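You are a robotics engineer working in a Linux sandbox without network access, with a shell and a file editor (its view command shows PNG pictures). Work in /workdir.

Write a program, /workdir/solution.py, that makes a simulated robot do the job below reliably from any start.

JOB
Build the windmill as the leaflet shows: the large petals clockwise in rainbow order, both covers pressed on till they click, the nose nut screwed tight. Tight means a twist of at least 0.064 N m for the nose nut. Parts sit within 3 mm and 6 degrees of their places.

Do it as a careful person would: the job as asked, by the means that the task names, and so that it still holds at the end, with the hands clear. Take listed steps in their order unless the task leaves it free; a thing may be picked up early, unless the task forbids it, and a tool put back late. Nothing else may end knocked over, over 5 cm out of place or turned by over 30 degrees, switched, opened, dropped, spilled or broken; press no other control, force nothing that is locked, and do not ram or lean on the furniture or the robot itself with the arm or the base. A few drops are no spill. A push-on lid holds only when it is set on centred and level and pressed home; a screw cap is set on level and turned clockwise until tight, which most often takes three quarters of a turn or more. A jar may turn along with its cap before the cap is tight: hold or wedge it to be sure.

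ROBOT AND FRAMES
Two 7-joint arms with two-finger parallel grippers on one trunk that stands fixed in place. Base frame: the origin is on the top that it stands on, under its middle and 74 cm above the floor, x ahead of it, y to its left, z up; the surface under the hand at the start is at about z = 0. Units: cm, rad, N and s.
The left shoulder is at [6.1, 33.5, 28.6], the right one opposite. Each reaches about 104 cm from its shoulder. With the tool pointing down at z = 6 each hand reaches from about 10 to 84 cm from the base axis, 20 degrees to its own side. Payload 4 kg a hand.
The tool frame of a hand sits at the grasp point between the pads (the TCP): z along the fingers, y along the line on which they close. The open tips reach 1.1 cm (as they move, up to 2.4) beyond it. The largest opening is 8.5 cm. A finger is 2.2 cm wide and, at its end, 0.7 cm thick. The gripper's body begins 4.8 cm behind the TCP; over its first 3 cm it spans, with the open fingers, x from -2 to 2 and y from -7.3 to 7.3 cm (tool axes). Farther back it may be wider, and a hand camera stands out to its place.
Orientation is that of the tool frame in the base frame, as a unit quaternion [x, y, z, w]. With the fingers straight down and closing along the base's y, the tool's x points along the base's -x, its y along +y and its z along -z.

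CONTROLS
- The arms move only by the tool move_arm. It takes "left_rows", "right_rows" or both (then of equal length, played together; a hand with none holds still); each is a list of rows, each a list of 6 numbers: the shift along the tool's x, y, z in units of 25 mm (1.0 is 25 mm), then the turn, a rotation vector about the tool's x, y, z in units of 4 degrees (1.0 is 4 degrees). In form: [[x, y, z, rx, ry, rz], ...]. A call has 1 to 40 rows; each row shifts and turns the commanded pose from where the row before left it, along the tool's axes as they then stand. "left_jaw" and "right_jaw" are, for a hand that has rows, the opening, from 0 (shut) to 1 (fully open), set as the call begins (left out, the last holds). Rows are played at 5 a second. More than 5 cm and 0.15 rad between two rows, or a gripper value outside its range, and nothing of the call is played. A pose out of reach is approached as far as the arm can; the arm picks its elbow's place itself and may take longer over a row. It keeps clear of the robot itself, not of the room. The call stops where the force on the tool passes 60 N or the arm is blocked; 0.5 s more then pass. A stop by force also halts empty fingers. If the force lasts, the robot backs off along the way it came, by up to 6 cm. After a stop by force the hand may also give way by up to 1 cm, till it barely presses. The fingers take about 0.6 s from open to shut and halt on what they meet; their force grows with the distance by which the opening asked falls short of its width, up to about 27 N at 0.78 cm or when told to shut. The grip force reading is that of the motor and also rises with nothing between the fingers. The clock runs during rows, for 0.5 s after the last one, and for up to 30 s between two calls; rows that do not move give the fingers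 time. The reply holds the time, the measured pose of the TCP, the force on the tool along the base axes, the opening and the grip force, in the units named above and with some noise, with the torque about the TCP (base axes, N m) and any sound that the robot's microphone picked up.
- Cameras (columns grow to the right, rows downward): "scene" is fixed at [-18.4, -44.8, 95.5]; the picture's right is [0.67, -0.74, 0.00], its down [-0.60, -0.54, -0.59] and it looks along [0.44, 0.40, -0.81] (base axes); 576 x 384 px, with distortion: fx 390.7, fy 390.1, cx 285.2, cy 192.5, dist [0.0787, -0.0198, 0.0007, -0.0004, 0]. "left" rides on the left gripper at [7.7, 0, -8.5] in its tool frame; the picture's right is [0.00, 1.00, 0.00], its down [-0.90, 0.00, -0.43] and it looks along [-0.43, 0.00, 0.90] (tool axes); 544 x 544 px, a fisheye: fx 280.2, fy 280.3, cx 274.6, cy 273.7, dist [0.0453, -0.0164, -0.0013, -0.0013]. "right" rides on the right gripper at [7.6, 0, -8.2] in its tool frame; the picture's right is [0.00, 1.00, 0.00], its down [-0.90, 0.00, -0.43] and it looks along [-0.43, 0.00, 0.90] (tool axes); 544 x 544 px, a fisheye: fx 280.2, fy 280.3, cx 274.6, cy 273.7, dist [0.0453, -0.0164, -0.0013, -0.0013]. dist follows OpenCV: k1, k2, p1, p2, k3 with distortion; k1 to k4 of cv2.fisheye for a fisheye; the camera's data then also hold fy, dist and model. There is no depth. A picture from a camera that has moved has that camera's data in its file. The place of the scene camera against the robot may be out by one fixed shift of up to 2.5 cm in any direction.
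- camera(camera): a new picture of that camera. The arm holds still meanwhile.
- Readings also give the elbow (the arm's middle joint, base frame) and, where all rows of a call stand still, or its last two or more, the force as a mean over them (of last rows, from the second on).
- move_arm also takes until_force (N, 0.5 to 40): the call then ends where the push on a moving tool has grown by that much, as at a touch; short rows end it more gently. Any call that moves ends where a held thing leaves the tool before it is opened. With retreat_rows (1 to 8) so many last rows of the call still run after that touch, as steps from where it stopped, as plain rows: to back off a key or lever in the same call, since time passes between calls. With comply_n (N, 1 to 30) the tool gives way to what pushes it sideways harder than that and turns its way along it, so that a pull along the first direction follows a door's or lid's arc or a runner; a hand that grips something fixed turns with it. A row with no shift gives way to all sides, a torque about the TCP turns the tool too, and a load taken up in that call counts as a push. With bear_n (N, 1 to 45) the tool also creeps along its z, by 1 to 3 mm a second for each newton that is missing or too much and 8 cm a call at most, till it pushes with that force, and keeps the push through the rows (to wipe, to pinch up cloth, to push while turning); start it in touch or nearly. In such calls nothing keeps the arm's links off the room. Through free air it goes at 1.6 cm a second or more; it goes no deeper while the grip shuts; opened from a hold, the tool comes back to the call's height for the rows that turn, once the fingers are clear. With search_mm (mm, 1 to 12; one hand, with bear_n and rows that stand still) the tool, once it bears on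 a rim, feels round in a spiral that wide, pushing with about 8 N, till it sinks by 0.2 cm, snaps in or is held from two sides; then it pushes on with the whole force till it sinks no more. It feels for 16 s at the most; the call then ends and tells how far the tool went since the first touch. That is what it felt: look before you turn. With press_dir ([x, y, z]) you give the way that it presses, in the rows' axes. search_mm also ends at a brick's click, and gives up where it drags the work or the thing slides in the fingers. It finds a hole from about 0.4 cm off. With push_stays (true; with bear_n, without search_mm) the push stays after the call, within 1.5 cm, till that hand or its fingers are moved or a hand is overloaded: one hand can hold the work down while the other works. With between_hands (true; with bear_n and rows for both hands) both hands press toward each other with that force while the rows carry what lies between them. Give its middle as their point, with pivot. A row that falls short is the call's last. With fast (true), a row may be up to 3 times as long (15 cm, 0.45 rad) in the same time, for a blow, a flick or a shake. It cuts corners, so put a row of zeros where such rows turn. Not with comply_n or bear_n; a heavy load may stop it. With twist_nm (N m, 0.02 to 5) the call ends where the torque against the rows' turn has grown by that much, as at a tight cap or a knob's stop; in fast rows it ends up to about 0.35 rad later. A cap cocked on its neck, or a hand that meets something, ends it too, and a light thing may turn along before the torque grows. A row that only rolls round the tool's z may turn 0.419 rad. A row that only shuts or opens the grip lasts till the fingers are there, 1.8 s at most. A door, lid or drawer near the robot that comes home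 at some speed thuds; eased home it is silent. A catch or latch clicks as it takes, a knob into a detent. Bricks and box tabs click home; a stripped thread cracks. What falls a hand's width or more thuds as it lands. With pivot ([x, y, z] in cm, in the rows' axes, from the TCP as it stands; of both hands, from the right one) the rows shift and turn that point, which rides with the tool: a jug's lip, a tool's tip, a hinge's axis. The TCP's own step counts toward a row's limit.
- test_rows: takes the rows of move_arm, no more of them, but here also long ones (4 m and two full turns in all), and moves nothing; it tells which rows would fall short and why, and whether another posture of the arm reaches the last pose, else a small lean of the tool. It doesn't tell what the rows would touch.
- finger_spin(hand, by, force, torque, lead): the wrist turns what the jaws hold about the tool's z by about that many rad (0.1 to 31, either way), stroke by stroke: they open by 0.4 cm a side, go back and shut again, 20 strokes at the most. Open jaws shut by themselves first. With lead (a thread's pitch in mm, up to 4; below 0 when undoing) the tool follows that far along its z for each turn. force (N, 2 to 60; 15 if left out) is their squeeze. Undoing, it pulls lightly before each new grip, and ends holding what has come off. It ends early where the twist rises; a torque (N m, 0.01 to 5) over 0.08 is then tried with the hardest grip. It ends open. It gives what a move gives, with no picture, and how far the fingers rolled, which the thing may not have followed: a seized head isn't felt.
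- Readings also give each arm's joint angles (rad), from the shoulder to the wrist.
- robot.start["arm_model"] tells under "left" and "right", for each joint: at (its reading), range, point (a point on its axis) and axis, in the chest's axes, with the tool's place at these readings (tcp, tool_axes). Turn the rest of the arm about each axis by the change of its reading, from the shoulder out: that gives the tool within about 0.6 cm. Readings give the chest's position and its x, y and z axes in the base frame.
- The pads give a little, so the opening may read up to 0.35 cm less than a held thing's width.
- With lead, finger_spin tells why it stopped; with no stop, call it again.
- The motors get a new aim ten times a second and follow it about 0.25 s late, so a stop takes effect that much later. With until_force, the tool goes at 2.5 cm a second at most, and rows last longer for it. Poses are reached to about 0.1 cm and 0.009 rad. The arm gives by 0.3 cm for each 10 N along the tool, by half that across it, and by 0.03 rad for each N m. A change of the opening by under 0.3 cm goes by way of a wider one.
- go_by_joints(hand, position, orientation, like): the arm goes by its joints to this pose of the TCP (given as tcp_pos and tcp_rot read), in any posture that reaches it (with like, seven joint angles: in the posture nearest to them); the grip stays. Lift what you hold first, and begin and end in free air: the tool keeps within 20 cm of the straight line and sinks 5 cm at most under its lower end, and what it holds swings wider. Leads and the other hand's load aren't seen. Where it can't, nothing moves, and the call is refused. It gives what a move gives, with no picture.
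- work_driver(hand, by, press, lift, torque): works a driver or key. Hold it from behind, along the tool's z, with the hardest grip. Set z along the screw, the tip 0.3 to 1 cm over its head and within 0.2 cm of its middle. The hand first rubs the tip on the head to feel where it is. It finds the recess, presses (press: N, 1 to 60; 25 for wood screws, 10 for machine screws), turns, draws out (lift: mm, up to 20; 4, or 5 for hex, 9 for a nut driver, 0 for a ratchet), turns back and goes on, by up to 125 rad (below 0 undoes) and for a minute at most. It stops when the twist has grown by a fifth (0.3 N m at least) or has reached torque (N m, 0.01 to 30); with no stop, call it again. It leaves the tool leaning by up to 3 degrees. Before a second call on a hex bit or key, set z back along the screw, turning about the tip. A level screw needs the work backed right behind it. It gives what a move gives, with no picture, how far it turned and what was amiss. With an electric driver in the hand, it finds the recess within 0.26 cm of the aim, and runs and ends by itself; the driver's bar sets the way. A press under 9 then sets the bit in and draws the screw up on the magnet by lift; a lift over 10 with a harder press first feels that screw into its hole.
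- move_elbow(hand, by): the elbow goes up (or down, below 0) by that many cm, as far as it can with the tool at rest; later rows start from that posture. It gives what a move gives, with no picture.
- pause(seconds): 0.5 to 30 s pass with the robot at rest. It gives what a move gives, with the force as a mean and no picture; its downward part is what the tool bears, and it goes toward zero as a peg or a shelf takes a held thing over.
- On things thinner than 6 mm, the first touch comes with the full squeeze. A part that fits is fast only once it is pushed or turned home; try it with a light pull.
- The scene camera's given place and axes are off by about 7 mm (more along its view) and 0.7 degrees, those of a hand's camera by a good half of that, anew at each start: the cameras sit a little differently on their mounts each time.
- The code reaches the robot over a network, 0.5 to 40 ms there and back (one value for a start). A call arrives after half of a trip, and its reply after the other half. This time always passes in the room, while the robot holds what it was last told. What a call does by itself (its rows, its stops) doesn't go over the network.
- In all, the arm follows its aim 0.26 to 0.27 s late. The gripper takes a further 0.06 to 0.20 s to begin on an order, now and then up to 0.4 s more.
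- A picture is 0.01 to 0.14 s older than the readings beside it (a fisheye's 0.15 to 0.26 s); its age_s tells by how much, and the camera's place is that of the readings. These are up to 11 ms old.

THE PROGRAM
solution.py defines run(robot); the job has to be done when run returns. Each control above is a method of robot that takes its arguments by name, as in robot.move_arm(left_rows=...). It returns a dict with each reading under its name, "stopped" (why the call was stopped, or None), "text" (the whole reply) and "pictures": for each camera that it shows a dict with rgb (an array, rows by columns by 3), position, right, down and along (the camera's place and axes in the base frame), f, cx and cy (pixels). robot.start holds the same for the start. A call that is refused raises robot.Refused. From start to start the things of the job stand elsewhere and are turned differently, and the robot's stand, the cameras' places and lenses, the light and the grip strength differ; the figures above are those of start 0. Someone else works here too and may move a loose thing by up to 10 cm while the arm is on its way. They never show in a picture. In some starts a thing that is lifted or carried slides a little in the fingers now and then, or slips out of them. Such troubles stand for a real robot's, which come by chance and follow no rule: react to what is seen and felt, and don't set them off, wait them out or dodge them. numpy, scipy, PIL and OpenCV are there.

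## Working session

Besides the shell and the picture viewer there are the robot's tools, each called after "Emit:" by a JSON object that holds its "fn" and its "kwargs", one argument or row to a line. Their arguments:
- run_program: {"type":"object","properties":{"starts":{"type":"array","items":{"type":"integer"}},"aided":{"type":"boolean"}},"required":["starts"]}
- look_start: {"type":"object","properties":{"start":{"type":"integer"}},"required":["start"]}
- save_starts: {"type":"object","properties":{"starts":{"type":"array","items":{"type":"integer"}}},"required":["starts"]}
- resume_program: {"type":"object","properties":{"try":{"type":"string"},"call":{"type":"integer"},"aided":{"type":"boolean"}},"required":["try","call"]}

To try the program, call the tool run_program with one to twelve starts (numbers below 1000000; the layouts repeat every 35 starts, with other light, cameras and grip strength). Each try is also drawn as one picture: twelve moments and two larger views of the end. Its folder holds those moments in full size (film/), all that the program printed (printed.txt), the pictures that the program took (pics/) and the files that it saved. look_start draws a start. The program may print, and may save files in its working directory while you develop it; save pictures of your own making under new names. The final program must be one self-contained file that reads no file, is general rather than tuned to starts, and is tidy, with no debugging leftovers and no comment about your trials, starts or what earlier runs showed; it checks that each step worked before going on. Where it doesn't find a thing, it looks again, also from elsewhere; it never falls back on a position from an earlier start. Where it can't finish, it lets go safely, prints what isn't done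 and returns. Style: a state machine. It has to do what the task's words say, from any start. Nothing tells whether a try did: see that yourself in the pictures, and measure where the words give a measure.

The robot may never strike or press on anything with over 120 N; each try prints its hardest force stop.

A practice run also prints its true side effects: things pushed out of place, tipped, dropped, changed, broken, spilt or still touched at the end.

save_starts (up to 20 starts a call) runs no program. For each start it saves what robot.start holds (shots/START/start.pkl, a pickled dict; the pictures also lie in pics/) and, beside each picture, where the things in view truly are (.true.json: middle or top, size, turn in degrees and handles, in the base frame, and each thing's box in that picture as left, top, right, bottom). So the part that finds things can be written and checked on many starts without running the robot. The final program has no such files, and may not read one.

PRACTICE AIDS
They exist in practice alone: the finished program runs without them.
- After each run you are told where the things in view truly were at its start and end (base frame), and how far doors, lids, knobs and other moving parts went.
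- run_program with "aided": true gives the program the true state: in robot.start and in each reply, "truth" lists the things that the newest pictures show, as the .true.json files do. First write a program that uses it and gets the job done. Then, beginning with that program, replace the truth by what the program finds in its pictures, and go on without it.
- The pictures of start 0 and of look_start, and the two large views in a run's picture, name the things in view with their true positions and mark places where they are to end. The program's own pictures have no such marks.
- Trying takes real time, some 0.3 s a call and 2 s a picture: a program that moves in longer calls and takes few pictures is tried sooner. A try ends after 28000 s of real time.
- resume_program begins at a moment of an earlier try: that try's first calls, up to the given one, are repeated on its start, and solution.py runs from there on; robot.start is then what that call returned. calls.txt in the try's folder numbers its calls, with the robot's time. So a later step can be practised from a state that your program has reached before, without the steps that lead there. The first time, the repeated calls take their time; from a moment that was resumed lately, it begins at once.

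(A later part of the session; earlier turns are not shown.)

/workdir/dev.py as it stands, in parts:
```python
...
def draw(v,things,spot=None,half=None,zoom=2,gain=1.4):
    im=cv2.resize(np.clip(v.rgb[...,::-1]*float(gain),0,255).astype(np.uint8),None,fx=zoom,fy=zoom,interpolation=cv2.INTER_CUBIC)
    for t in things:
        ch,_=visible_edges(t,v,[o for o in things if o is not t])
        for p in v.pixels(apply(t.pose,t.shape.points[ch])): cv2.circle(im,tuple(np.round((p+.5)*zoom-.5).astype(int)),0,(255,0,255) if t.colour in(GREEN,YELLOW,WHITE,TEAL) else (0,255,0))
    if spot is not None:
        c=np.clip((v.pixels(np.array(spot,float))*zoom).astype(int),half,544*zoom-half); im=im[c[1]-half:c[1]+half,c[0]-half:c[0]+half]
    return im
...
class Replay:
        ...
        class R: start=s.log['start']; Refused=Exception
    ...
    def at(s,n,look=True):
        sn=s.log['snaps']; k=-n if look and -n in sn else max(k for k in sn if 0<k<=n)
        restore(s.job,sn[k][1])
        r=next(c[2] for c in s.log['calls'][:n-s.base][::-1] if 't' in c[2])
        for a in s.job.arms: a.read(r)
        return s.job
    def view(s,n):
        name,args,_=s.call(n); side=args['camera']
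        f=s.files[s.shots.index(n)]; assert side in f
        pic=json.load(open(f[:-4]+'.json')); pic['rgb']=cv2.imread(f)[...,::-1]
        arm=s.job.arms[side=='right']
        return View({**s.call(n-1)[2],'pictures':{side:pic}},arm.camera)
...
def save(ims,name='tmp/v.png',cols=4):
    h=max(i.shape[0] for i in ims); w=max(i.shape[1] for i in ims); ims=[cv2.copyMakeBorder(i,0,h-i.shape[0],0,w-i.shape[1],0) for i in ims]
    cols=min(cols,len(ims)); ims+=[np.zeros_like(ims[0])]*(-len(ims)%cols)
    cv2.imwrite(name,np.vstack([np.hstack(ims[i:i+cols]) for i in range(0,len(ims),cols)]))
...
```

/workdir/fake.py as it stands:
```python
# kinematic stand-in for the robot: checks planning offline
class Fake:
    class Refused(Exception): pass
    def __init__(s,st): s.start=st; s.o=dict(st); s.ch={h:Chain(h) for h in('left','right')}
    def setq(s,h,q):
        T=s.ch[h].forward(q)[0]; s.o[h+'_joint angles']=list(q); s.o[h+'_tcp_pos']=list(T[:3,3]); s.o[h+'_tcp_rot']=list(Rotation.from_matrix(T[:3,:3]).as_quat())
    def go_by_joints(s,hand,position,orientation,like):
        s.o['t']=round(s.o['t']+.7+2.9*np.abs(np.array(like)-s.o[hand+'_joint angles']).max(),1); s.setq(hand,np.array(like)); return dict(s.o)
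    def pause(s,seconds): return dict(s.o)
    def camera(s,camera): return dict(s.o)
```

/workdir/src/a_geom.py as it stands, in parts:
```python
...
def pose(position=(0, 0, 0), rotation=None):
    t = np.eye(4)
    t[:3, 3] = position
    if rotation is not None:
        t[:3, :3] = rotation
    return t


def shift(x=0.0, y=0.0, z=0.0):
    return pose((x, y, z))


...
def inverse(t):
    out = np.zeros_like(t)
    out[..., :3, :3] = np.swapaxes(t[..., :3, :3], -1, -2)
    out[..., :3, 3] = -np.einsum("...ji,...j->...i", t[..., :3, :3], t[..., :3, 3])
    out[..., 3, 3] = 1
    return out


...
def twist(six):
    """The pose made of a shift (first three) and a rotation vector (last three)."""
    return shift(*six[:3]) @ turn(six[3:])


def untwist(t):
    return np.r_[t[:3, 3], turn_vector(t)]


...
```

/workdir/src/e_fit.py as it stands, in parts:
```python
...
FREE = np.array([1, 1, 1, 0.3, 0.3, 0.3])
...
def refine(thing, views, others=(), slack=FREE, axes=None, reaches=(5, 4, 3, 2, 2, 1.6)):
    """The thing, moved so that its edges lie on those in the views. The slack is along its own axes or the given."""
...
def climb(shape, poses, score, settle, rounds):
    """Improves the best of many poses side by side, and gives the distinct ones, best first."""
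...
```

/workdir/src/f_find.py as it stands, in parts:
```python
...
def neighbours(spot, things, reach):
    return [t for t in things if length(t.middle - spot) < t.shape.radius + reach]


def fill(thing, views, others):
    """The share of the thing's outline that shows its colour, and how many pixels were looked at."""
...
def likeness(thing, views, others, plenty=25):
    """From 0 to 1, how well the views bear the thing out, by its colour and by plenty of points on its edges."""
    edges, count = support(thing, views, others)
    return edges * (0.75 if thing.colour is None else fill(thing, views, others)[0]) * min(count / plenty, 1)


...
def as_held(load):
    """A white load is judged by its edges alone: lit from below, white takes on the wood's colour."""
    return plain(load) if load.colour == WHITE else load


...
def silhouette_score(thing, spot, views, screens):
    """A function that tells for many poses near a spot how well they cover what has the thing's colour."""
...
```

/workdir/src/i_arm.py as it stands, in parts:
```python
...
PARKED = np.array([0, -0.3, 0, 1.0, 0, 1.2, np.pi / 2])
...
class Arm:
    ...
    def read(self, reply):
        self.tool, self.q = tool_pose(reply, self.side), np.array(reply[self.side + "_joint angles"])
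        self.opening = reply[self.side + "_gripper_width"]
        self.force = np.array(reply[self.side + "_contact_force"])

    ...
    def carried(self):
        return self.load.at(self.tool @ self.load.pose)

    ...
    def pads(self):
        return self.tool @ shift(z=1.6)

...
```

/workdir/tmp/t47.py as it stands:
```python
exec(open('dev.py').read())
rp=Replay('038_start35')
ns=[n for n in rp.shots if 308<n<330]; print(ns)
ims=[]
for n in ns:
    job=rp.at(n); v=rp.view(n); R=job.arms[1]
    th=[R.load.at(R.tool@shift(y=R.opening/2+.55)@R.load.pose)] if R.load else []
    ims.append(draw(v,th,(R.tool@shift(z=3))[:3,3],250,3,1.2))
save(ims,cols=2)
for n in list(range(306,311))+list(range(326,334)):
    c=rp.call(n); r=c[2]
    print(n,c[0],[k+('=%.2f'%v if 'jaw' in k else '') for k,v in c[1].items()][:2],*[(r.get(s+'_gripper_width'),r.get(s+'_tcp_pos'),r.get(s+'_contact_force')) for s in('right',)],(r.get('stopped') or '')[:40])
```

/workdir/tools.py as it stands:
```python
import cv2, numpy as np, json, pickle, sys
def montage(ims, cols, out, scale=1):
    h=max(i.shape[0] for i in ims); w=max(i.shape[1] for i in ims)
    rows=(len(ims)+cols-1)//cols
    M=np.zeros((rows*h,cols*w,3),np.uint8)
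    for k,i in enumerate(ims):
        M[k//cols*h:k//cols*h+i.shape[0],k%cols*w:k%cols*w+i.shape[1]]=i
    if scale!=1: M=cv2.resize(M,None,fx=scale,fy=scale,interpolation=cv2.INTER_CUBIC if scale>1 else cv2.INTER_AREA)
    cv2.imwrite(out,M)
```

```bash
cd /workdir && cat src/j_plan.py; cat src/c_kit.py
```

```text
# ----------------------------------------------------------------------------------------------
# Grips and plans
# ----------------------------------------------------------------------------------------------

PAD = 1.1
PLAY, RELEASE = 0.9, 0.6
BLADE_GRIP, RETREAT = 0.2, 7
PASSING_COST, RESTING_COST, AS_HELD_COST = 12, 18, 14


@dataclass(eq=False)
class Grip:
    """pose: the tool in the part's frame. fitting: the part can be built in with this grip."""

    pose: np.ndarray
    width: float
    cost: float
    fitting: bool

    @property
    def opening(self):
        return min(self.width + PLAY, FULL_OPENING)


def pinch(frame, width, lean, cost, fitting):
    """A grip across the frame's y, from its z, with the pads' lowest corners level with its origin.

    With a lean above zero the hand leans toward x, and its camera rides on top."""
    side = 1 if lean >= 0 else -1
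    inset = max(PAD - 1.2 * abs(lean), 0.3)
    tool = frame @ shift(side * inset) @ turn(Y * lean) @ DOWN @ shift(side * PAD, 0, -finger_reach(width))
    return Grip(tool, width, cost, fitting)


def edge_pinches(outline, width, depth, cost):
    """Grips on a sheet, from all round its edge."""
    normal = ring_normal(outline)
    for before, point, after in list(zip(np.roll(outline, 2, 0), outline, np.roll(outline, -2, 0)))[::3]:
        out = unit(np.cross(after - before, normal))
        for side in (normal, -normal):
            yield pinch(pose(point - depth * out, np.array([np.cross(side, out), side, out]).T), width, 0, cost, False)


def face_pinches(petal, frame, width, span, height):
    """Grips on two faces of a petal's head or peg, from all round, as deep as the blade, table and socket allow."""
    points = apply(inverse(frame), np.r_[petal.shape.cloud, petal.shape.points])
    neck = 0.16 * (petal.shape is LARGE_PETAL) * (points[:, 0] > span / 2 + 0.02)
    blade = points[(np.abs(points[:, 1]) > width / 2 + 0.04 - neck) & (np.abs(points[:, 1]) < width / 2 + 1.8)]
    face = box(np.linspace(-span / 2, span / 2, 15), [0], np.linspace(0, height, 15))
    offsets = np.arange(-1.5, 1.51, 0.05)

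    def clearing(plane, aside, margin):
        """How far back the fingertips stay to clear a plane, given as the row that yields heights above it."""
        return (margin - plane[3] - offsets * plane[0] + PAD * abs(plane[0]) + aside * abs(plane[1])) / plane[2]

    for lean in np.radians(np.arange(-180, 180, 12)):
        axes, fitting = turn(Y * lean), height > 0 and abs(lean) < rad(62)
        table = (petal.pose @ frame @ axes)[2]
        (u, _, v), (face_u, _, face_v) = apply(axes.T, blade).T, apply(axes.T, face).T
        tips = np.maximum(np.where(np.abs(u - offsets[:, None]) < PAD + 0.15, v + 0.18, -9).max(1), face_v.min() + 0.35)
        if fitting:
            tips = np.maximum(tips, clearing(axes[2], 0, 0.3))
        if table[2] > 0.3:
            tips = np.maximum(tips, clearing(table, (width + PLAY) / 2 + 0.7, 0.15))
        depths = np.where(np.abs(face_u - offsets[:, None]) < PAD, face_v - tips[:, None], 0)
        contact = (depths > 0).mean(1)
        k = np.argmax(contact - 0.04 * np.abs(offsets - face_u.mean()))
        cost = 5 * max(0.7 - contact[k], 0) + 15 * max(0.55 - depths[k].max(), 0) + min(abs(lean), 1)
        for side in (0, np.pi) if contact[k] > 0.12 and depths[k].max() > 0.3 else ():
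            tool = frame @ axes @ shift(offsets[k], 0, tips[k] + finger_reach(width)) @ DOWN @ turn(Z * side)
            yield Grip(tool, width, cost, fitting)


def grips(part):
    shape = part.shape
    if shape.blades:
        return [*face_pinches(part, np.eye(4), HEAD_WIDTH, HEAD_LENGTH, HEAD_TOP),
                *face_pinches(part, turn(Z * np.pi / 2), HEAD_LENGTH, HEAD_WIDTH, HEAD_TOP),
                *face_pinches(part, turn(Z * np.pi / 2), 1.2, 0.78, -1.55),
                *edge_pinches(shape.blades[0], BLADE_GRIP, 1.2, 0.5)]
    width, floor = {COLLAR: (1.8, 0.22), NUT: (2.6, 0.2), LARGE_HUB: (2.2, 2.15), SMALL_HUB: (2.2, 2.15),
                    LARGE_COVER: (2.36, 0.47), SMALL_COVER: (2.36, 0.47)}[shape]
    found = [pinch(shift(z=floor), width, lean, 1.5 * abs(lean) + (lean < 0), shape is not NUT or lean == 0)
             for lean in np.radians([0, 12, 24, 33, 42, 52, 62, -35, -48, -60])]
    radius, height = shape.corners[:, 0].max(), shape.corners[:, 2].max()
    if 2 * radius < FULL_OPENING - 0.3:
        underside = shift(z=min(height - 0.2, 1.0)) @ turn(X * np.pi)
        found += [pinch(underside, 2 * radius, lean, 1 + abs(lean), False) for lean in np.radians([0, 30, 60])]
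    if shape in DRUMS:
        across_ends = pose(shape.middle) @ turn(X * np.pi / 2) @ shift(z=finger_reach(height) - 0.6) @ DOWN
        found += [Grip(across_ends @ shift(aside), height, 3 + abs(aside), False) for aside in (0, -0.7, 0.7)]
    else:
        found += list(edge_pinches(circle(radius, 0.15), 0.3, 1.4, 2))[:2]
    return found


def hand_gap(tool, opening, points):
    """How near the gripper comes to the points, up to 1 cm."""
    local = apply(inverse(tool), points)
    local = local[(np.abs(local - [2, 0, -11]) < [8.5, 9, 14.5]).all(1)]
    return gripper_bulk(opening).distances(local).min(initial=1.0)


def above_table(tool, opening):
    """How much lower the gripper could go before it is too near the table."""
    corners = gripper_bulk(opening).corners
    return (apply(tool, corners)[:, 2] - np.where(corners[:, 2] > -1, 0.08, 0.6)).min()


def crowding(way, opening, things):
    """How tight the gripper's way is among the things; infinite where it would touch one."""
    tools = [way[0]] + [t for a, b in zip(way, way[1:]) for t in between(a, b, 1.5, 0.1)]
    total = 0.0
    for thing in neighbours(way[0][:3, 3], things, 20):
        cloud = thing.cloud
        for tool in tools:
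            least = hand_gap(tool, opening, cloud) if tool is tools[0] else min(least, hand_gap(tool, opening, cloud))
            if least < 0.08:
                return np.inf
        total += 3 * max(0.8 - least, 0)
    return total


def suits(part, tool, grip):
    """Whether the fingers come in past the part and close on nothing but the faces meant."""
    cloud = part.cloud
    return (hand_gap(tool, grip.width + 0.2, cloud) > 0.03
            and all(hand_gap(tool @ shift(z=-back), grip.opening, cloud) > 0.08 for back in (0, 1, 2)))


@dataclass(eq=False)
class Reach:
    """A straight way in from free air. way runs from the target outward; q is the posture at its outer end."""

    cost: float
    choice: int = -1
    way: list = None
    q: np.ndarray = None


def has_room(arm, trail):
    return joint_margin(trail).min() > 0.05 and arm.clearance(trail).min() > -0.5


def way_out(arm, q, first):
    """The way from a posture, first along a vector and then up into free air, and the posture there."""
    hand = arm.hand_balls()
    way, trail = [arm.chain.forward(q)[0]], [q]
    for step in [first] + [3 * Z] * 6:
        way.append(moved(way[-1], step))
        trail = arm.chain.follow(trail[-1], way[-1])
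        if not has_room(arm, trail):
            break
        if arm.clearance(trail[-1], hand) > 0.5:
            return way, trail[-1]
    return None, None


def best_reach(arm, tools, costs, steps, hindrance, limit=np.inf):
    """The cheapest of these tool poses that the arm can get to. hindrance(way) adds to a pose's cost.

    steps(tool) gives two shifts: the first of the way out, and one that the arm must have room for as well."""
    best = Reach(limit)
    if not len(tools):
        return best
    q, strain = arm.postures(tools)
    total = strain + 0.3 * arm.effort(q) + np.asarray(costs)[:, None]
    for k in np.argsort(total.min(1)):
        if total[k].min() >= best.cost:
            break
        first, also = steps(tools[k])
        hindered = hindrance([tools[k], moved(tools[k], first)])
        for j in np.argsort(total[k])[:5]:
            if total[k, j] + hindered >= best.cost:
                break
            way, outer = way_out(arm, q[k, j], first)
            if way and has_room(arm, arm.chain.follow(q[k, j], moved(tools[k], also))):
                best = Reach(total[k, j] + hindered, k, way, outer)
    return best


def spins_of(shape):
    return SPINS[:1] if shape.blades else SPINS


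def swept(part, shifts):
    """Points that a part passes as it is shifted from one of these offsets to the next."""
    line = [p for a, b in zip(shifts, shifts[1:]) for p in np.linspace(a, b, int(length(b - a) / 0.3) + 2)]
    return (part.cloud[::4] + np.array(line)[:, None]).reshape(-1, 3)


def is_covered(part, things, start=Z):
    """Whether the windmill is in the way of lifting a part straight up."""
    above = [t for t in things if t.shape is ROTOR or t.pose[2, 3] > max(3.5, part.middle[2] + 2)]
    lifted = swept(part, [start, start + 8 * Z])
    return any(t.distances(lifted).min() < 0.15 for t in neighbours(part.middle + start, above, part.shape.radius + 6))


def first_lift(part, things):
    """The shift after which a part can go straight up: out from under the petals, if it lies there."""
    if not is_covered(part, things):
        return 0.5 * Z
    axle = next(t for t in things if t.shape is AXLE)
    out = unit((part.middle - axle.middle) * [1, 1, 0])
    for far, angle, height in itertools.product((3, 6, 10, 14), (0, 0.7, -0.7, 1.3, -1.3), (0.5, 1.2, 2.7)):
        aside = apply(turn(Z * angle), far * out) + height * Z
        if not is_covered(part, things, aside):
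            passed = swept(part, [height * Z, aside])
            if all(t.distances(passed).min() > 0.1 for t in neighbours(part.middle, things, far + part.shape.radius)):
                return aside
    return 0.5 * Z


def plan_pick(arm, part, grip, things, lift, limit):
    """The best way for an arm to take this grip on a part."""
    tools = [part.pose @ spin @ grip.pose for spin in spins_of(part.shape)]
    tools = [t for t in tools if min(above_table(t, grip.opening), above_table(t, grip.width)) > 0]

    def hindrance(way):
        if not suits(part, way[0], grip):
            return np.inf
        way_up = [moved(way[0], offset) for offset in (0 * Z, lift[2] * Z, lift, lift + 6 * Z)]
        return crowding(way, grip.opening, things) + crowding(way_up, grip.width, things) / 4

    costs = [grip.cost + 0.8 * (1 + t[2, 2]) for t in tools]
    return best_reach(arm.supposing(opening=grip.opening), tools, costs, lambda t: (backward(t, 8), lift + 3 * Z),
                      hindrance, limit)


def plan_take(arms, part, things, onward=lambda arm, limit: 0, limit=np.inf):
    """The best way to pick a part up, as (cost, arm, grip, reach). onward gives the cost of what follows."""
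    best, lift = (limit, None, None, None), first_lift(part, things)
    for grip, arm in itertools.product(sorted(grips(part), key=lambda g: (not g.fitting, g.cost)), arms):
        idle = arm.alone
        reach = plan_pick(idle, part, grip, things, lift, best[0])
        if reach.way:
            loaded = idle.supposing(load=part.at(inverse(grip.pose)), grip=grip, opening=grip.width)
            cost = reach.cost + onward(loaded, best[0] - reach.cost)
            if cost < best[0]:
                best = (cost, arm, grip, reach)
    return best


def free_pushes(part, things):
    """The shifts along the table that a part has room for.

    Each comes with the spot behind the part where the fingertips start, and the height of the part's edge there."""
    cloud = part.cloud
    offsets = (cloud - part.middle) * [1, 1, 0]
    for push in np.r_[circle(4, 0, 12), circle(8, 0, 12)] if lowest_point(part.shape, part.pose) < 1 else ():
        passed, ahead = swept(part, [0 * Z, push]), unit(push)
        if all(t.distances(passed).min() > -0.15 for t in neighbours(part.middle, things, part.shape.radius + 9)):
            along = np.where(length(np.cross(offsets, ahead)) < 1.8, offsets @ ahead, np.inf)
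            edge = cloud[along < along.min() + 0.5, 2].max()
            yield push + 1.2 * ahead, part.middle + (along.min() - 1.9) * ahead, edge


def plan_shove(arms, part, things):
    """The best way to push a part with shut fingers to where it can be picked up, as (arm, reach, push).

    Fingers that point ahead would ride up over a low edge."""
    best = (None, Reach(np.inf), None)
    for (push, start, edge), arm in itertools.product(free_pushes(part, things), arms):
        tips = [shift(*start[:2]) @ spin @ turn(Y * lean) @ DOWN for spin in SPINS[::2] for lean in (0, -0.35, 0.35)]
        tools = [t @ shift(z=-finger_reach(0)) for t in tips if edge > 1 or t[:3, 2] @ unit(push) < 0.05]
        tools = [moved(t, (0.08 - above_table(t, 0)) * Z) for t in tools]

        def hindrance(way):
            return crowding(way, 0, things + [part]) + crowding([way[0], moved(way[0], push)], 0, things)

        reach = best_reach(arm.alone.supposing(opening=0), tools, [3 * (1 + t[2, 2]) for t in tools],
                           lambda t: (backward(t, 8), push), hindrance, best[1].cost)
        if reach.way and arm.room.to_table_edge(part.middle + push) > part.shape.radius + 2:
            reach.cost += plan_take(arms, part.at(moved(part.pose, push)), things, limit=20)[0]
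            best = min(best, (arm, reach, push), key=lambda plan: plan[1].cost)
    return best


def plan_put(arm, seats, costs, things, height, limit, retreat=4):
    """The best way to bring a load straight down from a height into one of the seats, and the empty hand out."""
    width, tools = arm.grip.width, np.array(seats) @ inverse(arm.load.pose)

    def hindrance(way):
        way_back = [way[0], way[0] @ shift(z=-RETREAT)]
        return (crowding(way, width, things) + crowding(way_back, width + RELEASE, things)) / 2

    return best_reach(arm, tools, costs, lambda t: (height * Z, backward(t, retreat)), hindrance, limit)


def gates_of(shape):
    """The heights above its seat at which a part may catch: a socket's mouth, the axle's tip and its shoulder."""
    if shape in HUBS:
        return [PEG_LENGTH]
    return [height - LEVELS[shape] for height in (AXLE_TOP, AXLE_SHOULDER) if height > LEVELS[shape]]


def plan_insert(arm, part, bench, limit, in_hand=False):
    """The way to build a load in. Once it is in hand less room will do, as it never sits quite as was planned."""
    if not arm.grip.fitting:
        return Reach(limit)
    seats = [moved(seat, 0.25 * in_hand * Z) for seat in bench.seats(part)]
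    height = max(gates_of(part.shape)[0] + 3, 6)
    return plan_put(arm, seats, np.zeros(len(seats)), bench.others(part), height, limit, 2 if in_hand else 4)


def free_spots(arm, part, bench, near):
    """Spots in an arm's reach with room for a part, spread over both sides of the windmill, as (cost, spot)."""
    spots = box(np.arange(14, 62, 3), bench.foot[1] + np.arange(-51, 52, 3), [1])
    out_of_reach = np.maximum(np.abs(length(spots[:, :2] - arm.chain.shoulder[:2]) - 48) - 22, 0)
    room = np.min([t.distances(spots) - 4 * (t.shape in (LEAFLET, PLINTH, MAST)) for t in bench.others(part)], 0)
    keep_off = [(bench.foot, 18)] + [(spot, 4) for spot in bench.shunned]
    room = np.min([room] + [length(spots[:, :2] - spot[:2]) - by for spot, by in keep_off], 0) - part.shape.radius
    costs = 0.08 * length(spots - near) + np.maximum(4.5 - room, 0) + 30 * np.maximum(1.5 - room, 0)
    for side in (spots[:, 1] > bench.foot[1], spots[:, 1] <= bench.foot[1]):
        left = np.where(side, costs + 2 * out_of_reach, np.inf)
        for _ in range(4):
            best = left.argmin()
            yield costs[best], spots[best]
            left += 6 * (length(spots - spots[best]) < 9)
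            left[best] = np.inf


def resting_places(arm, spots):
    """Poses in which a load may be let go over these spots, and their costs. The last resort is as it is held."""
    shape, seats, costs = arm.load.shape, [], []
    rests = [(8 * (k > 0), rest) for k, rest in enumerate(shape.rests)] + [(AS_HELD_COST, DOWN @ arm.load.pose)]
    for awkward, rest in rests:
        rest = moved(rest, -apply(rest, shape.middle) * [1, 1, 0] - lowest_point(shape, rest) * Z)
        fall = max(-above_table(rest @ inverse(arm.load.pose), arm.grip.width + RELEASE), 0)
        for (cost, spot), spin in itertools.product(spots, SPINS[::2]) if fall < 0.3 or awkward == AS_HELD_COST else ():
            seats.append(shift(*spot[:2], fall) @ spin @ rest)
            costs.append(cost + awkward + 4 * fall)
    return seats, np.array(costs)


def is_handy(grip, shape):
    """Whether this is the usual grip on a part that lies on the table."""
    return {LARGE_PETAL: grip.width == HEAD_WIDTH, SMALL_PETAL: grip.width == BLADE_GRIP}.get(shape, grip.fitting)


def partners(arm):
    """The fitting grips that a second hand can take on a load: (cost, grip, its pose in the first hand's frame)."""
    load, width, found = arm.load, arm.grip.width, []
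    closed, opened = (gripper_bulk(w).cloud for w in (width, width + PLAY))
    for grip, spin in itertools.product(grips(load.at(shift(z=20))), spins_of(load.shape)[::3]):
        tool = load.pose @ spin @ grip.pose
        if grip.fitting and tool[2, 2] < 0.1 and grip.cost < 0.9:
            least = min([hand_gap(tool @ shift(z=-back), grip.opening, closed) for back in (0, 1.5, 3, 6)]
                        + [hand_gap(tool, grip.width, opened - back * Z) for back in (0, 1.5, 3, 6)])
            if least > 0.25 and suits(load, tool, grip):
                found.append((2 * grip.cost + 4 * (1 - least) + abs(tool[2, 2] + 0.6), grip, tool))
    return sorted(found, key=lambda entry: entry[0])


def plan_pass(giver, tool_in_giver, grip):
    """Where two hands can meet: (the giver's posture, the taker's reach), or None."""
    taker, random = giver.other, giver.random
    theirs = backward(tool_in_giver, 1)
    side = unit(-Z - theirs) * giver.chain.sign
    up = unit(theirs - Z + 0.01 * np.cross(side, [0.6, 0.8, 0]))
    meeting = pose(giver.load.middle, np.array([np.cross(side, up), side, up]).T)
    turns = Rotation.from_euler("ZYX", random.normal(size=(500, 3)) * [0.45, 0.5, 0.2]).as_matrix()
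    places = [pose(random.uniform([20, -32, 10], [58, 32, 26]), r) for r in turns]
    tools = np.array(places) @ inverse(meeting)
    ready = taker.alone.supposing(opening=grip.opening)
    q, strain = giver.postures(tools, giver.hand_balls())
    total = strain.min(1) + ready.postures(tools @ tool_in_giver, ready.hand_balls())[1].min(1)
    total += np.array([0.15 * p[2, 3] + 3 * (length(p[:2, 3] - giver.room.axle[:2]) < 20) for p in places])
    for k in np.argsort(total)[:12]:
        posture, target = q[k, strain[k].argmin()], tools[k] @ tool_in_giver
        if np.isfinite(total[k]):
            facing = ready.supposing(other=giver.supposing(q=posture))
            reach = best_reach(facing, [target], [0], lambda t: (backward(t, 11), 0 * Z), lambda way: 0)
            if reach.way:
                there = taker.supposing(q=taker.chain.follow(reach.q, target)[-1], opening=grip.width)
                if way_out(giver.supposing(other=there, load=None), posture, backward(tools[k], 11))[0]:
                    return posture, reach
    return None


# ----------------------------------------------------------------------------------------------
# The kit, the things around it and the gripper
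# ----------------------------------------------------------------------------------------------

BORE = 0.39
AXLE_TOP, AXLE_SHOULDER, AXLE_FOOT = 15.28, 14.24, 2.6
SOCKET_TOP, BOSS_TOP, SPIGOT_TOP = 1.98, 3.5, 4.05
PEG_LENGTH, HEAD_TOP, HEAD_LENGTH, HEAD_WIDTH = 1.71, 1.44, 1.56, 1.17
MOUTH = oblong((-0.645, 0.645), (-0.445, 0.445), 0)


def socket_poses(count, radius):
    return [turn(Z * 2 * np.pi * k / count) @ shift(radius, 0, SOCKET_TOP) for k in range(count)]


def hub_shape(radius, sockets):
    solids = [drum((radius, 0), (radius, 0.3), n=48), drum((1.1, 0.3), (1.1, BOSS_TOP)),
              drum((0.6, BOSS_TOP), (0.6, SPIGOT_TOP), n=24)]
    solids += [apply(s, box((-0.93, 0.93), (-0.73, 0.73), (0.3 - SOCKET_TOP, 0))) for s in sockets]
    rims = [circle(BORE, SPIGOT_TOP, 16)] + [apply(s, MOUTH) for s in sockets]
    return Shape(solids, rims, sectors=len(sockets))


def cover_shape(radius):
    return Shape([drum((radius, 0), (radius, 0.3), n=48), drum((1.18, 0.3), (1.18, 1.5))], [circle(BORE, 1.5, 16)])


def petal_shape(root, span, height, pitch, widths, bulges, rests):
    """A head with a peg under it, and a pitched blade along x."""
    x = root + span * np.array([0, .05, .12, .2, .3, .42, .54, .66, .77, .86, .93, .975, 1])
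    half = np.c_[x, np.r_[widths, 0], bulges]
    knots = np.r_[half, half[-2::-1] * [1, -1, 1]]
    run = np.r_[0, np.cumsum(length(np.diff(knots, axis=0)))]
    outline = CubicSpline(run, knots)(np.interp(np.arange(0, len(run) - 0.99, 1 / 3), np.arange(len(run)), run))
    head = box((-HEAD_LENGTH / 2, HEAD_LENGTH / 2), (-HEAD_WIDTH / 2, HEAD_WIDTH / 2), (0, HEAD_TOP))
    peg = np.r_[box((-0.6, 0.6), (-0.39, 0.39), (0.15 - PEG_LENGTH, 0)),
                oblong((-0.48, 0.48), (-0.27, 0.27), -PEG_LENGTH)]
    return Shape([head, peg], blades=[apply(shift(z=height) @ turn(X * pitch), outline)], rests=rests)


def rack_shape(half, spacing):
    sockets = [shift(k * spacing, 0, 2.45) @ turn(Z * np.pi / 2) for k in (-1, 0, 1)]
    solids = [box((-half, half), (-1.38, 1.38), (0, 0.73))]
    solids += [apply(s, box((-1.135, 1.135), (-0.91, 0.91), (-1.72, 0))) for s in sockets]
    return Shape(solids, rims=[apply(s, MOUTH) for s in sockets], spacing=0.2)


LARGE_SOCKETS, SMALL_SOCKETS = socket_poses(6, 3.2), socket_poses(3, 2.3)
COLLAR = Shape([drum((0.9, 0), (0.9, 1.4))], [circle(BORE, 1.4, 16), circle(BORE, 0, 16)[::-1]])
LARGE_HUB, SMALL_HUB = hub_shape(4.4, LARGE_SOCKETS), hub_shape(3.5, SMALL_SOCKETS)
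SOCKETS = {LARGE_HUB: LARGE_SOCKETS, SMALL_HUB: SMALL_SOCKETS}
COVERS = LARGE_COVER, SMALL_COVER = cover_shape(4.0), cover_shape(3.1)
NUT = Shape([drum((1.3, 0), (1.3, 1.03)), drum((1.17, 1.03), (1.17, 1.69), (1.06, 1.8))])
DRUMS = COLLAR, NUT
LARGE_PETAL = petal_shape(
    0.786, 9.095, 0.866, 0.493, [.56, .66, 1.115, 1.756, 2.494, 3.246, 3.75, 3.884, 3.553, 2.861, 1.96, 1.047],
    [-.07, -.083, -.077, -.045, .016, .091, .145, .158, .121, .051, -.02, -.083, -.115],
    [(12, -37), (5, 152), (-23, 90), (-25, -115)])
SMALL_PETAL = petal_shape(
    0.65, 5.06, 0.8, -0.5, [.32, .515, .66, 1.008, 1.462, 1.895, 2.218, 2.31, 2.118, 1.715, 1.175, .62],
    [-.03, -.05, -.013, -.014, .016, .065, .08, .086, .07, .054, .007, -.02, -.022],
    [(-13, 81), (-15, 147), (-19, -90), (0, -168), (0, -132)])

AXLE = Shape([drum((0.35, AXLE_FOOT), (0.35, AXLE_SHOULDER), n=16),
              drum((0.25, AXLE_SHOULDER), (0.25, AXLE_TOP), n=16)])
BLOCK = Shape([box((-1.2, 2.3), (-1.2, 1.2), (2.4, AXLE_FOOT))], spacing=0.1)
CRADLE = Shape([
    box((-2.6, 17), (-3.47, 3.47), (0, 0.58)), box((-2.18, 3.39), (-2.2, 2.2), (0.58, 2.39)),
    box((-1.2, 2.3), (-1.2, 1.2), (0.58, AXLE_FOOT)),
    apply(shift(z=1.65) @ turn(Y * np.pi / 2), drum((0.5, 2.3), (0.5, 25), (0.1, 27.3), n=16)),
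    box((12, 14.5), (0.64, 1.74), (0.58, 2.1)), box((12, 14.5), (-1.74, -0.64), (0.58, 2.1))], spacing=0.25)
LARGE_RACK, SMALL_RACK = rack_shape(10.08, 8.5), rack_shape(7.5, 6.0)
LEAFLET = Shape([np.r_[oblong((-9.65, 9.65), (-21, 21), 0), oblong((-0.1, 0.1), (-21, 21), 26.5)]], spacing=0.7)
ROTOR = Shape([drum((4.4, 4.0), (4.4, 4.7)), drum((13.3, 4.7), (13.3, 9.0)), drum((8.2, 9.0), (8.2, AXLE_TOP))],
              spacing=0.4)
MAST = Shape([drum((5.1, 0), (5.1, 5.5), n=16), box((-12, 7), (-3.4, 3.4), (5.5, 9.5)),
              apply(shift(-2), drum((2.2, 9.5), (2.2, 30), n=12))], spacing=1)
PLINTH = Shape([drum((4.8, 0), (4.8, 24), n=16)], spacing=1)

FULL_OPENING = 8.5


def finger_reach(opening):
    """How far the fingertips reach beyond the TCP."""
    return math.sqrt(5.75 ** 2 - (opening / 2 - 0.57) ** 2) - 3.33


def link(half_width, *joints):
    """A flat link around joints given as (y, z, radius)."""
    a = np.arange(8) * np.pi / 4
    return np.array([[x, y + r * np.cos(t), z + r * np.sin(t)]
                     for x in (-half_width, half_width) for y, z, r in joints for t in a])


@lru_cache(maxsize=32)
def _gripper(opening):
    y, tip = opening / 2, finger_reach(opening)
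    knuckle, heel = np.array([y + 0.75, tip - 4.45]), np.array([y + 2.55, tip - 5.1])
    root = np.array([1.32, -7.75])
    crank = 0.8 * (1 - opening / FULL_OPENING) - 0.12
    driver = np.array([3.06 + 3.17 * math.cos(crank), -8.35 + 3.17 * math.sin(crank)])
    finger = [box((-1.1, 1.1), (y, y + 0.7), (tip - 3.75, tip)),
              np.r_[box((-0.8, 0.8), (y + 0.7, y + 1.3), (tip - 3.75, tip - 1.0)),
                    oblong((-0.8, 0.8), (y + 0.7, y + 1.0), tip - 0.55)],
              link(1.1, (*knuckle, 0.6), (*heel, 0.5)),
              np.r_[link(1.5, (*knuckle, 0.6)), link(1.95, (*(0.7 * knuckle + 0.3 * root), 0.55), (*root, 0.6))],
              link(1.35, (*heel, 0.55), (*driver, 0.6)), link(0.7, (3.06, -8.35, 0.6), (*driver, 0.6))]
    body = [np.r_[oblong((-1.5, 1.5), (-2.1, 2.1), -4.8), oblong((-1.5, 1.5), (-3.8, 3.8), -8),
                  circle(3.75, -10.2, 16)],
            drum((3.75, -15), (3.75, -10.2), n=16), box((-5.3, -2.8), (-2.1, 2.1), (-11.7, -8.2))]
    behind = [apply(shift(7.9, 0, -9.7) @ turn(-Y * rad(25.5)), box((-1.3, 1.3), (-1.5, 1.5), (-1.2, 1.3))),
              np.r_[box((3.4, 3.6), (-0.6, 0.6), (-12.8, -11.6)), box((6.8, 7), (-0.6, 0.6), (-11, -9.8))],
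              box((3.5, 7.6), (-4.6, 4.6), (-17, -13.8)), drum((4.4, -24), (4.4, -15), n=12)]
    seen = finger + [s * [1, -1, 1] for s in finger] + body
    return Shape(seen, spacing=0.3), Shape(seen + behind, spacing=9)


def gripper_in_view(opening):
    return _gripper(round(min(max(opening, 0), FULL_OPENING), 1))[0]


def gripper_bulk(opening):
    return _gripper(round(min(max(opening, 0), FULL_OPENING), 1))[1]
```

```bash
cd /workdir && python3 tmp/t47.py; sed -n 286,304p src/k_job.py; cat src/g_bench.py
```

```text
[312, 316, 323, 326]
306 move_arm ['right_rows'] (1.1, [57.71, -17.03, 4.7], [0.0, 0.5, -0.6]) 
307 move_arm ['right_rows', 'right_jaw=0.00'] (0.0, [57.79, -17.0, 4.91], [-0.7, -1.1, 4.4]) 
308 move_arm ['right_rows', 'right_jaw=0.13'] (1.15, [57.82, -17.02, 4.94], [0.0, -0.4, 1.7]) 
309 move_arm ['right_rows', 'right_jaw=0.24'] (2.11, [57.78, -17.03, 4.95], [0.5, -0.2, 1.5]) 
310 move_arm ['right_rows'] (2.06, [57.38, -21.37, 10.11], [-0.1, 0.1, 0.5]) 
326 camera ['camera'] (None, None, None) 
327 move_arm ['right_rows', 'until_force'] (1.26, [57.07, -31.11, 6.49], [-0.9, 2.2, 4.1]) stopped in row 2 (right hand): the force
328 move_arm ['right_rows', 'until_force'] (1.26, [57.54, -30.81, 5.82], [0.8, 0.4, 2.2]) stopped in row 5 (right hand): the force
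329 move_arm ['right_rows'] (1.18, [57.55, -30.53, 4.6], [1.1, 0.0, 0.4]) 
330 move_arm ['right_rows', 'right_jaw=0.00'] (0.01, [57.61, -30.57, 4.59], [0.5, 0.1, -0.8]) 
331 move_arm ['right_rows', 'right_jaw=0.13'] (1.07, [57.61, -30.57, 4.59], [0.1, 0.3, -0.7]) 
332 move_arm ['right_rows', 'right_jaw=0.24'] (2.0, [57.6, -30.56, 4.59], [0.1, 0.0, 0.0]) 
333 move_arm ['right_rows'] (2.0, [55.98, -34.62, 10.21], [0.3, -0.5, -0.7]) 
        views = [self.look(arm)]
        if not set(nearby) & set(bench.lost):
            arm.glide(*way[-2:0:-1], way[0] @ shift(z=-3), until_force=10)
            views.append(self.look(arm))
        if part.pose is not None:
            bench.confirm(part, views)
        if set(nearby) & set(bench.lost):
            raise Trouble("something is no longer where it was")
        place, lift = part.pose, first_lift(part, bench.others(part))
        seat, aside, above, lean = (None, np.inf, 0, 0) if self.clearing else bench.off_seat(part)
        bench.lose(part)
        self.take(arm, place, held)
        if aside < 0.4 and lean < 0.3 and -0.5 < above < gates_of(part.shape)[-1] - 0.2 and arm.grip.fitting:
            self.seat, self.aside, arm.heard = seat, 0 * Z, ""
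            return State.TIGHTEN if part.shape is NUT else State.LOWER
        if lift[:2].any():
            arm.glide(moved(arm.tool, lift[2] * Z), moved(arm.tool, lift), until_force=6)
        arm.rise(5)
        return State.DECIDE


# ----------------------------------------------------------------------------------------------
# What is known of the work: which parts lie where, which are built in, and where the rest belong
# ----------------------------------------------------------------------------------------------

RAINBOW = {"red": RED, "orange": ORANGE, "yellow": YELLOW, "green": GREEN, "blue": BLUE, "purple": PURPLE}
LEVELS = {COLLAR: AXLE_FOOT, LARGE_HUB: 4.0, LARGE_COVER: 7.53, SMALL_HUB: 9.06, SMALL_COVER: 12.6, NUT: 14.3}
HUBS = {LARGE_PETAL: LARGE_HUB, SMALL_PETAL: SMALL_HUB}
TABLE_LOW, TABLE_HIGH = np.array([-41, -61, 0]), np.array([41.5, 63, 0])


def kit():
    """The parts, in the leaflet's order."""
    return [Thing("collar", COLLAR, BLACK), Thing("large hub", LARGE_HUB, WHITE),
            *(Thing(f"{name} petal", LARGE_PETAL, colour) for name, colour in RAINBOW.items()),
            Thing("large cover", LARGE_COVER, YELLOW), Thing("small hub", SMALL_HUB, TEAL),
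            *(Thing(f"small petal {k}", SMALL_PETAL, WHITE) for k in (1, 2, 3)),
            Thing("small cover", SMALL_COVER, BLUE), Thing("nose nut", NUT, RED)]


class Bench:
    """A part has no pose while it is lost or in a hand. Spots where something unseen may lie are shunned."""

    def __init__(self):
        self.parts, self.built = kit(), []
        self.sockets, self.last_seen, self.glimpsed, self.shunned = {}, {}, {}, []
        self.sightings = collections.defaultdict(list)
        self.axle = self.leaflet = None
        self.stands = [Thing("mast", MAST, None, np.eye(4))]
        self.stands += [Thing("plinth", PLINTH, None, shift(6, y)) for y in (33, -33)]
        self.fixtures = []

    @property
    def foot(self):
        return self.axle.pose[:3, 3]

    @property
    def loose(self):
        return [p for p in self.parts if p not in self.built and p.pose is not None]

    @property
    def lost(self):
        return [p for p in self.parts if p.pose is None]

    @property
    def waiting(self):
        return [p for p in self.parts if p not in self.built]

    def others(self, part=None):
        return self.stands + self.fixtures + [p for p in self.parts if p.pose is not None and p is not part]

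    def near(self, part, reach=12):
        return neighbours(part.middle, self.others(part), part.shape.radius + reach)

    def hub_of(self, petal):
        return next(p for p in self.parts if p.shape is HUBS[petal.shape])

    def petals_of(self, hub):
        return [p for p in self.built if HUBS.get(p.shape) is hub.shape]

    def free_sockets(self, petal):
        """The sockets that a petal may go in. Clockwise from above, their numbers fall."""
        hub = self.hub_of(petal)
        taken = [self.sockets[p] for p in self.petals_of(hub)]
        if petal.shape is LARGE_PETAL and taken:
            order = list(RAINBOW.values())
            return [(taken[0] + order.index(self.petals_of(hub)[0].colour) - order.index(petal.colour)) % 6]
        return [k for k in range(len(SOCKETS[hub.shape])) if k not in taken]

    def seats(self, part):
        """The poses in which a part may end."""
        if part.shape in HUBS:
            hub = self.hub_of(part)
            return [hub.pose @ SOCKETS[hub.shape][k] for k in self.free_sockets(part)]
        return [shift(*self.foot[:2], LEVELS[part.shape]) @ spin for spin in SPINS]

    def off_seat(self, part):
        """The seat that a part is nearest to, with its distance from it sideways and upward, and its lean."""
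        seat = min(self.seats(part), key=lambda s: sum(gap(s, part.pose)))
        away = (part.pose - seat)[:3, 3]
        lean = gap(seat, part.pose)[1] if part.shape.blades else tilt_of(part.pose)
        return seat, length(away[:2]), away[2], lean

    def build_in(self, part, seat):
        if part.shape in HUBS:
            hub = self.hub_of(part)
            self.sockets[part] = int(np.argmin([gap(hub.pose @ s, seat)[0] for s in SOCKETS[hub.shape]]))
        part.pose = seat
        self.built.append(part)

    def lose(self, part, spot=None):
        self.last_seen[part] = part.middle if spot is None else spot
        self.place(part, None)
        if part in self.built:
            self.built.remove(part)

    def calibrate(self, cradle, views):
        """Places the fixed things, and with them the cameras on their mounts. Tells whether the axle bears it out."""
        block = Thing("block", BLOCK, GREEN, cradle.pose)
        for reach in np.geomspace(20, 4, 10):
            adjust_mounts([block], [STANDING], views, reach)
        cradle = refine(cradle.at(block.pose), views, slack=STANDING)
        self.axle, self.leaflet = Thing("axle", AXLE, None, cradle.pose), find_leaflet(views, cradle)
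        self.fixtures = [cradle, self.axle, self.leaflet, *find_racks(views, cradle)]
        for reach in np.geomspace(5, 1.6, 10):
            adjust_mounts(self.fixtures, [STANDING] * len(self.fixtures), views, reach)
        note("axle", self.foot, support(self.axle, views, [cradle]))  #D
        return support(self.axle, views, [cradle])[0] > 0.62

    def find_in_seat(self, part, views):
        """Looks whether a lost part has ended where it belongs."""
        fits = [refine(part.at(seat), views, self.others(), FREE / 3) for seat in self.seats(part)[:8]]
        marks = [likeness(fit, views, self.others()) for fit in fits]
        note("in seat?", np.round(marks, 2))  #D
        if max(marks) > LIKELY:
            self.place(part, fits[np.argmax(marks)].pose)

    def find_parts(self, views):
        """Looks for the lost parts all over the table, then on the windmill: coloured ones first, big before small."""
        screens, span = [self.leaflet] + self.stands, np.array([16, 16, 0])
        regions = [(TABLE_LOW, TABLE_HIGH, LYING, screens + self.built)]
        regions += [(-span, span, level, screens) for level in (4, 7, 10, 13, 16)]
        for low, high, level, hiding in regions:
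            table = Table(views, self.foot + low, self.foot + high, level, hiding) if self.lost else None
            for part in sorted(self.lost, key=lambda p: (p.colour in (WHITE, BLACK), -p.shape.radius)):
                mark, place = find(part, table, views, self.others(part))
                if mark > LIKELY:
                    self.place(part, place)
                    for view in views:
                        self.remember(part, view, [])
                elif mark > GLIMPSED and level == LYING:
                    self.glimpsed[part] = part.at(place).middle

    def clue(self, part):
        """Where to look for a lost part: where it was last seen, else where it was glimpsed, else None."""
        glimpse = self.glimpsed.pop(part, None)
        if glimpse is not None and any(length((glimpse - spot)[:2]) < 4 for spot in self.shunned):
            glimpse = None
        return self.last_seen.pop(part, glimpse)

    def place(self, part, where):
        if part.shape is COLLAR and where is not None and where[2, 2] < 0:
            where = where @ pose(2 * COLLAR.middle) @ turn(X * np.pi)
        part.pose, self.sightings[part] = where, []

    def remember(self, part, view, screens):
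        """Keeps the few best views of a part where it lies. Tells whether this one speaks against its place."""
        whole = view.silhouette(part.shape, part.pose, -1).sum()
        others = self.others(part) + screens
        matching, shown = fill(part, [view], others)
        framed = view.camera.inside(view.pixels(apply(part.pose, part.shape.corners))).all()
        if not framed or shown < max(0.6 * whole, 40):
            return False
        if matching > 0.8:
            self.sightings[part] = clearest(self.sightings[part] + [view], part.middle, [], 4)
        return matching < (0.35 if part.colour == WHITE else 0.55) and not is_outlined(part, [view], others)

    def notice(self, view, screens):
        """Gives up the loose parts that the view does not show where they were."""
        for part in self.loose:
            if length(part.middle - view.eye) < 45 and self.remember(part, view, screens):
                self.lose(part)

    def confirm(self, part, views):
        """Corrects a loose part's pose by views from near by, or gives it up if they do not show it there."""
        others = self.near(part)
        level = any(abs(part.pose[2, 2] - rest[2, 2]) < 0.001 for rest in part.shape.rests)
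        if not part.shape.blades and level and lowest_point(part.shape, part.pose) < 0.05:
            seen = slide(part, views, others)
        else:
            close = refine(part, views, others)
            firm = refine(close, views + [v for v in self.sightings[part] if v not in views], others)
            seen = firm if likeness(firm, views, others) > likeness(close, views, others) - 0.12 else close
        note("confirm", "%.2f" % likeness(seen, views, others), support(seen, views, others)[1], "%.2f" % support(Thing("", part.shape, None, seen.pose), views, others)[0], untwist(inverse(part.pose) @ seen.pose).round(2))  #D
        shown = likeness(seen, views, others) > DOUBTFUL or is_outlined(seen, views, others)
        if shown and gap(seen.pose, part.pose)[0] < 0.6:
            part.pose = seen.pose
        else:
            self.lose(part)

    def follow_hub(self, hub, views, screens):
        """Finds how far a hub has turned on the axle, and its petals with it. Tells whether the hub may be there."""
        petals, sector = self.petals_of(hub), 2 * np.pi / len(SOCKETS[hub.shape])
        others = self.near(hub) + screens
        fits = [refine(hub.at(hub.pose @ turn(Z * yaw)), views, others, SPINNING)
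                for yaw in np.arange(-sector / 2, sector / 2, rad(5))]
        found = sorted((likeness(fit, views, others), yaw_of(inverse(hub.pose) @ fit.pose)) for fit in fits)
        seen = found[-1][0] > DOUBTFUL / 2 or support(hub, views, others)[1] < 100
        telling = [p for p in petals if all(screen.colour != p.colour for screen in screens)]
        choices = []
        for (mark, yaw), more in itertools.product([(DOUBTFUL, 0)] + found[-5:], np.arange(0, 6, sector)):
            change = hub.pose @ turn(Z * (yaw + more)) @ inverse(hub.pose)
            filled = sum(fill(p.at(change @ p.pose), views, screens)[0] for p in telling) / max(len(telling), 1)
            choices.append((mark + filled + 0.25 * (more == 0), change))
        change = max(choices, key=lambda choice: choice[0])[1]
        note("hub", np.round(found[-1][0], 2), np.round(yaw_of(change), 3), "%.2f %.2f" % (choices[0][0], max(c[0] for c in choices)))  #D
        for thing in [hub] + petals:
            thing.pose = change @ thing.pose
        return seen

    def is_seated(self, part, views, tolerance, if_hidden):
        """Whether the views show a part in its seat, at most so much too high."""
        others = self.near(part)
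        fits = [refine(part.at(moved(part.pose, up * Z)), views, others, FREE / 3) for up in (0, 0.5)]
        seen = max(fits, key=lambda fit: likeness(fit, views, others) + 0.05 * (fit is fits[0]))
        away = (seen.pose - part.pose)[:3, 3]
        note("seated?", part.name, "%.2f" % likeness(seen, views, others), support(seen, views, others)[1], away.round(2), untwist(inverse(part.pose) @ seen.pose)[3:].round(2))  #D
        if support(seen, views, others)[1] < 25:
            return if_hidden
        enough = SURE if part.shape.blades else LIKELY
        return likeness(seen, views, others) > enough and length(away[:2]) < 0.45 and -0.5 < away[2] < tolerance
```

View /workdir/tmp/v.png

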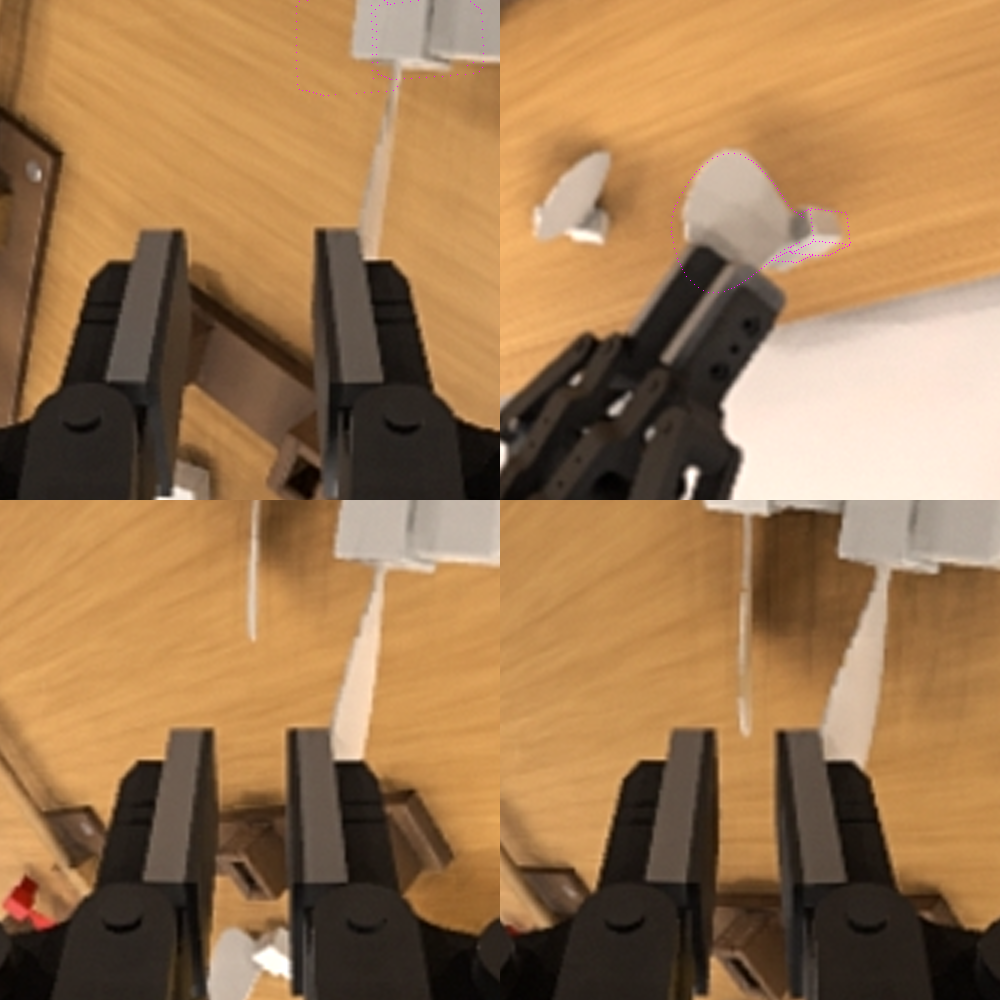

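```bash
cd /workdir && cat > tmp/t48.py <<'E'
exec(open('dev.py').read())
rp=Replay('038_start35')
job=rp.at(316); R=job.arms[1]
views=[rp.view(312),rp.view(316)]
print(R.load.pose, R.opening)
job.arms[0].q=PARKED
held=R.load.pose; part=job.part
others=neighbours(R.carried.middle,job.bench.others(),20)+[R.gripper]
def find_on_finger(load,pads,views,others):
    screens=[t for t in others if t.colour in (None,load.colour)]
    steps=np.linspace(-0.3,0.3,5)
    poses=pads@np.array([twist(np.array([0,y,0,a,b,c])) for y,a,b,c in itertools.product(steps,repeat=4)])@inverse(pads)@load.pose
    best=climb(load.shape,poses,silhouette_score(load,load.middle,views,screens),lambda p:p,[(25,25,.4),(20,25,.2)])
    fits=[refine(as_held(load).at(p),views,others) for p in (load.pose,*best[:3])]
    return max(fits,key=lambda fit:likeness(fit,views,others))
ims=[]
for side in (0,-1,1):
    f=shift(y=side*(R.opening/2+.7))
    load=part.at(R.tool@f@held)
    t=time.time()
    s=find_on_finger(load,R.pads@f,views,others)
    print(side,likeness(s,views,others),fill(part.at(s.pose),views,others),untwist(inverse(R.pads@f)@s.pose@inverse(load.pose)@R.pads@f),time.time()-t)
    s2=refine(as_held(load),views,others,FREE,R.pads@f,reaches=(12,9,7,5,4,3,2,2,1.6))
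    print('   plain',likeness(s2,views,others),untwist(inverse(R.pads@f)@s2.pose@inverse(load.pose)@R.pads@f))
for x in (s,s2):
  for v in views: ims.append(draw(v,[part.at(x.pose)],(R.tool@shift(1.5,z=3))[:3,3],250,3,1.2))
save(ims,cols=2)
E
python3 tmp/t48.py
```

```text
[[-0.856  0.452 -0.249  2.999]
 [ 0.002 -0.479 -0.878  0.762]
 [-0.516 -0.752  0.41   5.034]
 [ 0.     0.     0.     1.   ]] 2.06
0 0.31533376626356074 (np.float64(0.6626654355186211), np.int64(3249)) [-0.186  0.824  0.219 -0.265  0.046  0.08 ] 0.45468997955322266
   plain 0.15313224017733468 [ 0.321  1.233 -0.099  0.148 -0.112 -0.065]
-1 0.2478224304836446 (np.float64(0.3672299336149668), np.int64(3314)) [-0.757 -0.35  -0.005 -0.491 -0.043  0.209] 0.1637125015258789
   plain 0.17111332731768658 [-0.011 -0.051 -0.376 -0.063  0.109 -0.063]
1 0.6233180403165881 (np.float64(0.9369114877589454), np.int64(3186)) [ 0.238  0.011  0.411 -0.241  0.061  0.021] 0.12218737602233887
   plain 0.43469835919430244 [ 0.222 -0.163  0.372 -0.244  0.039 -0.004]
```

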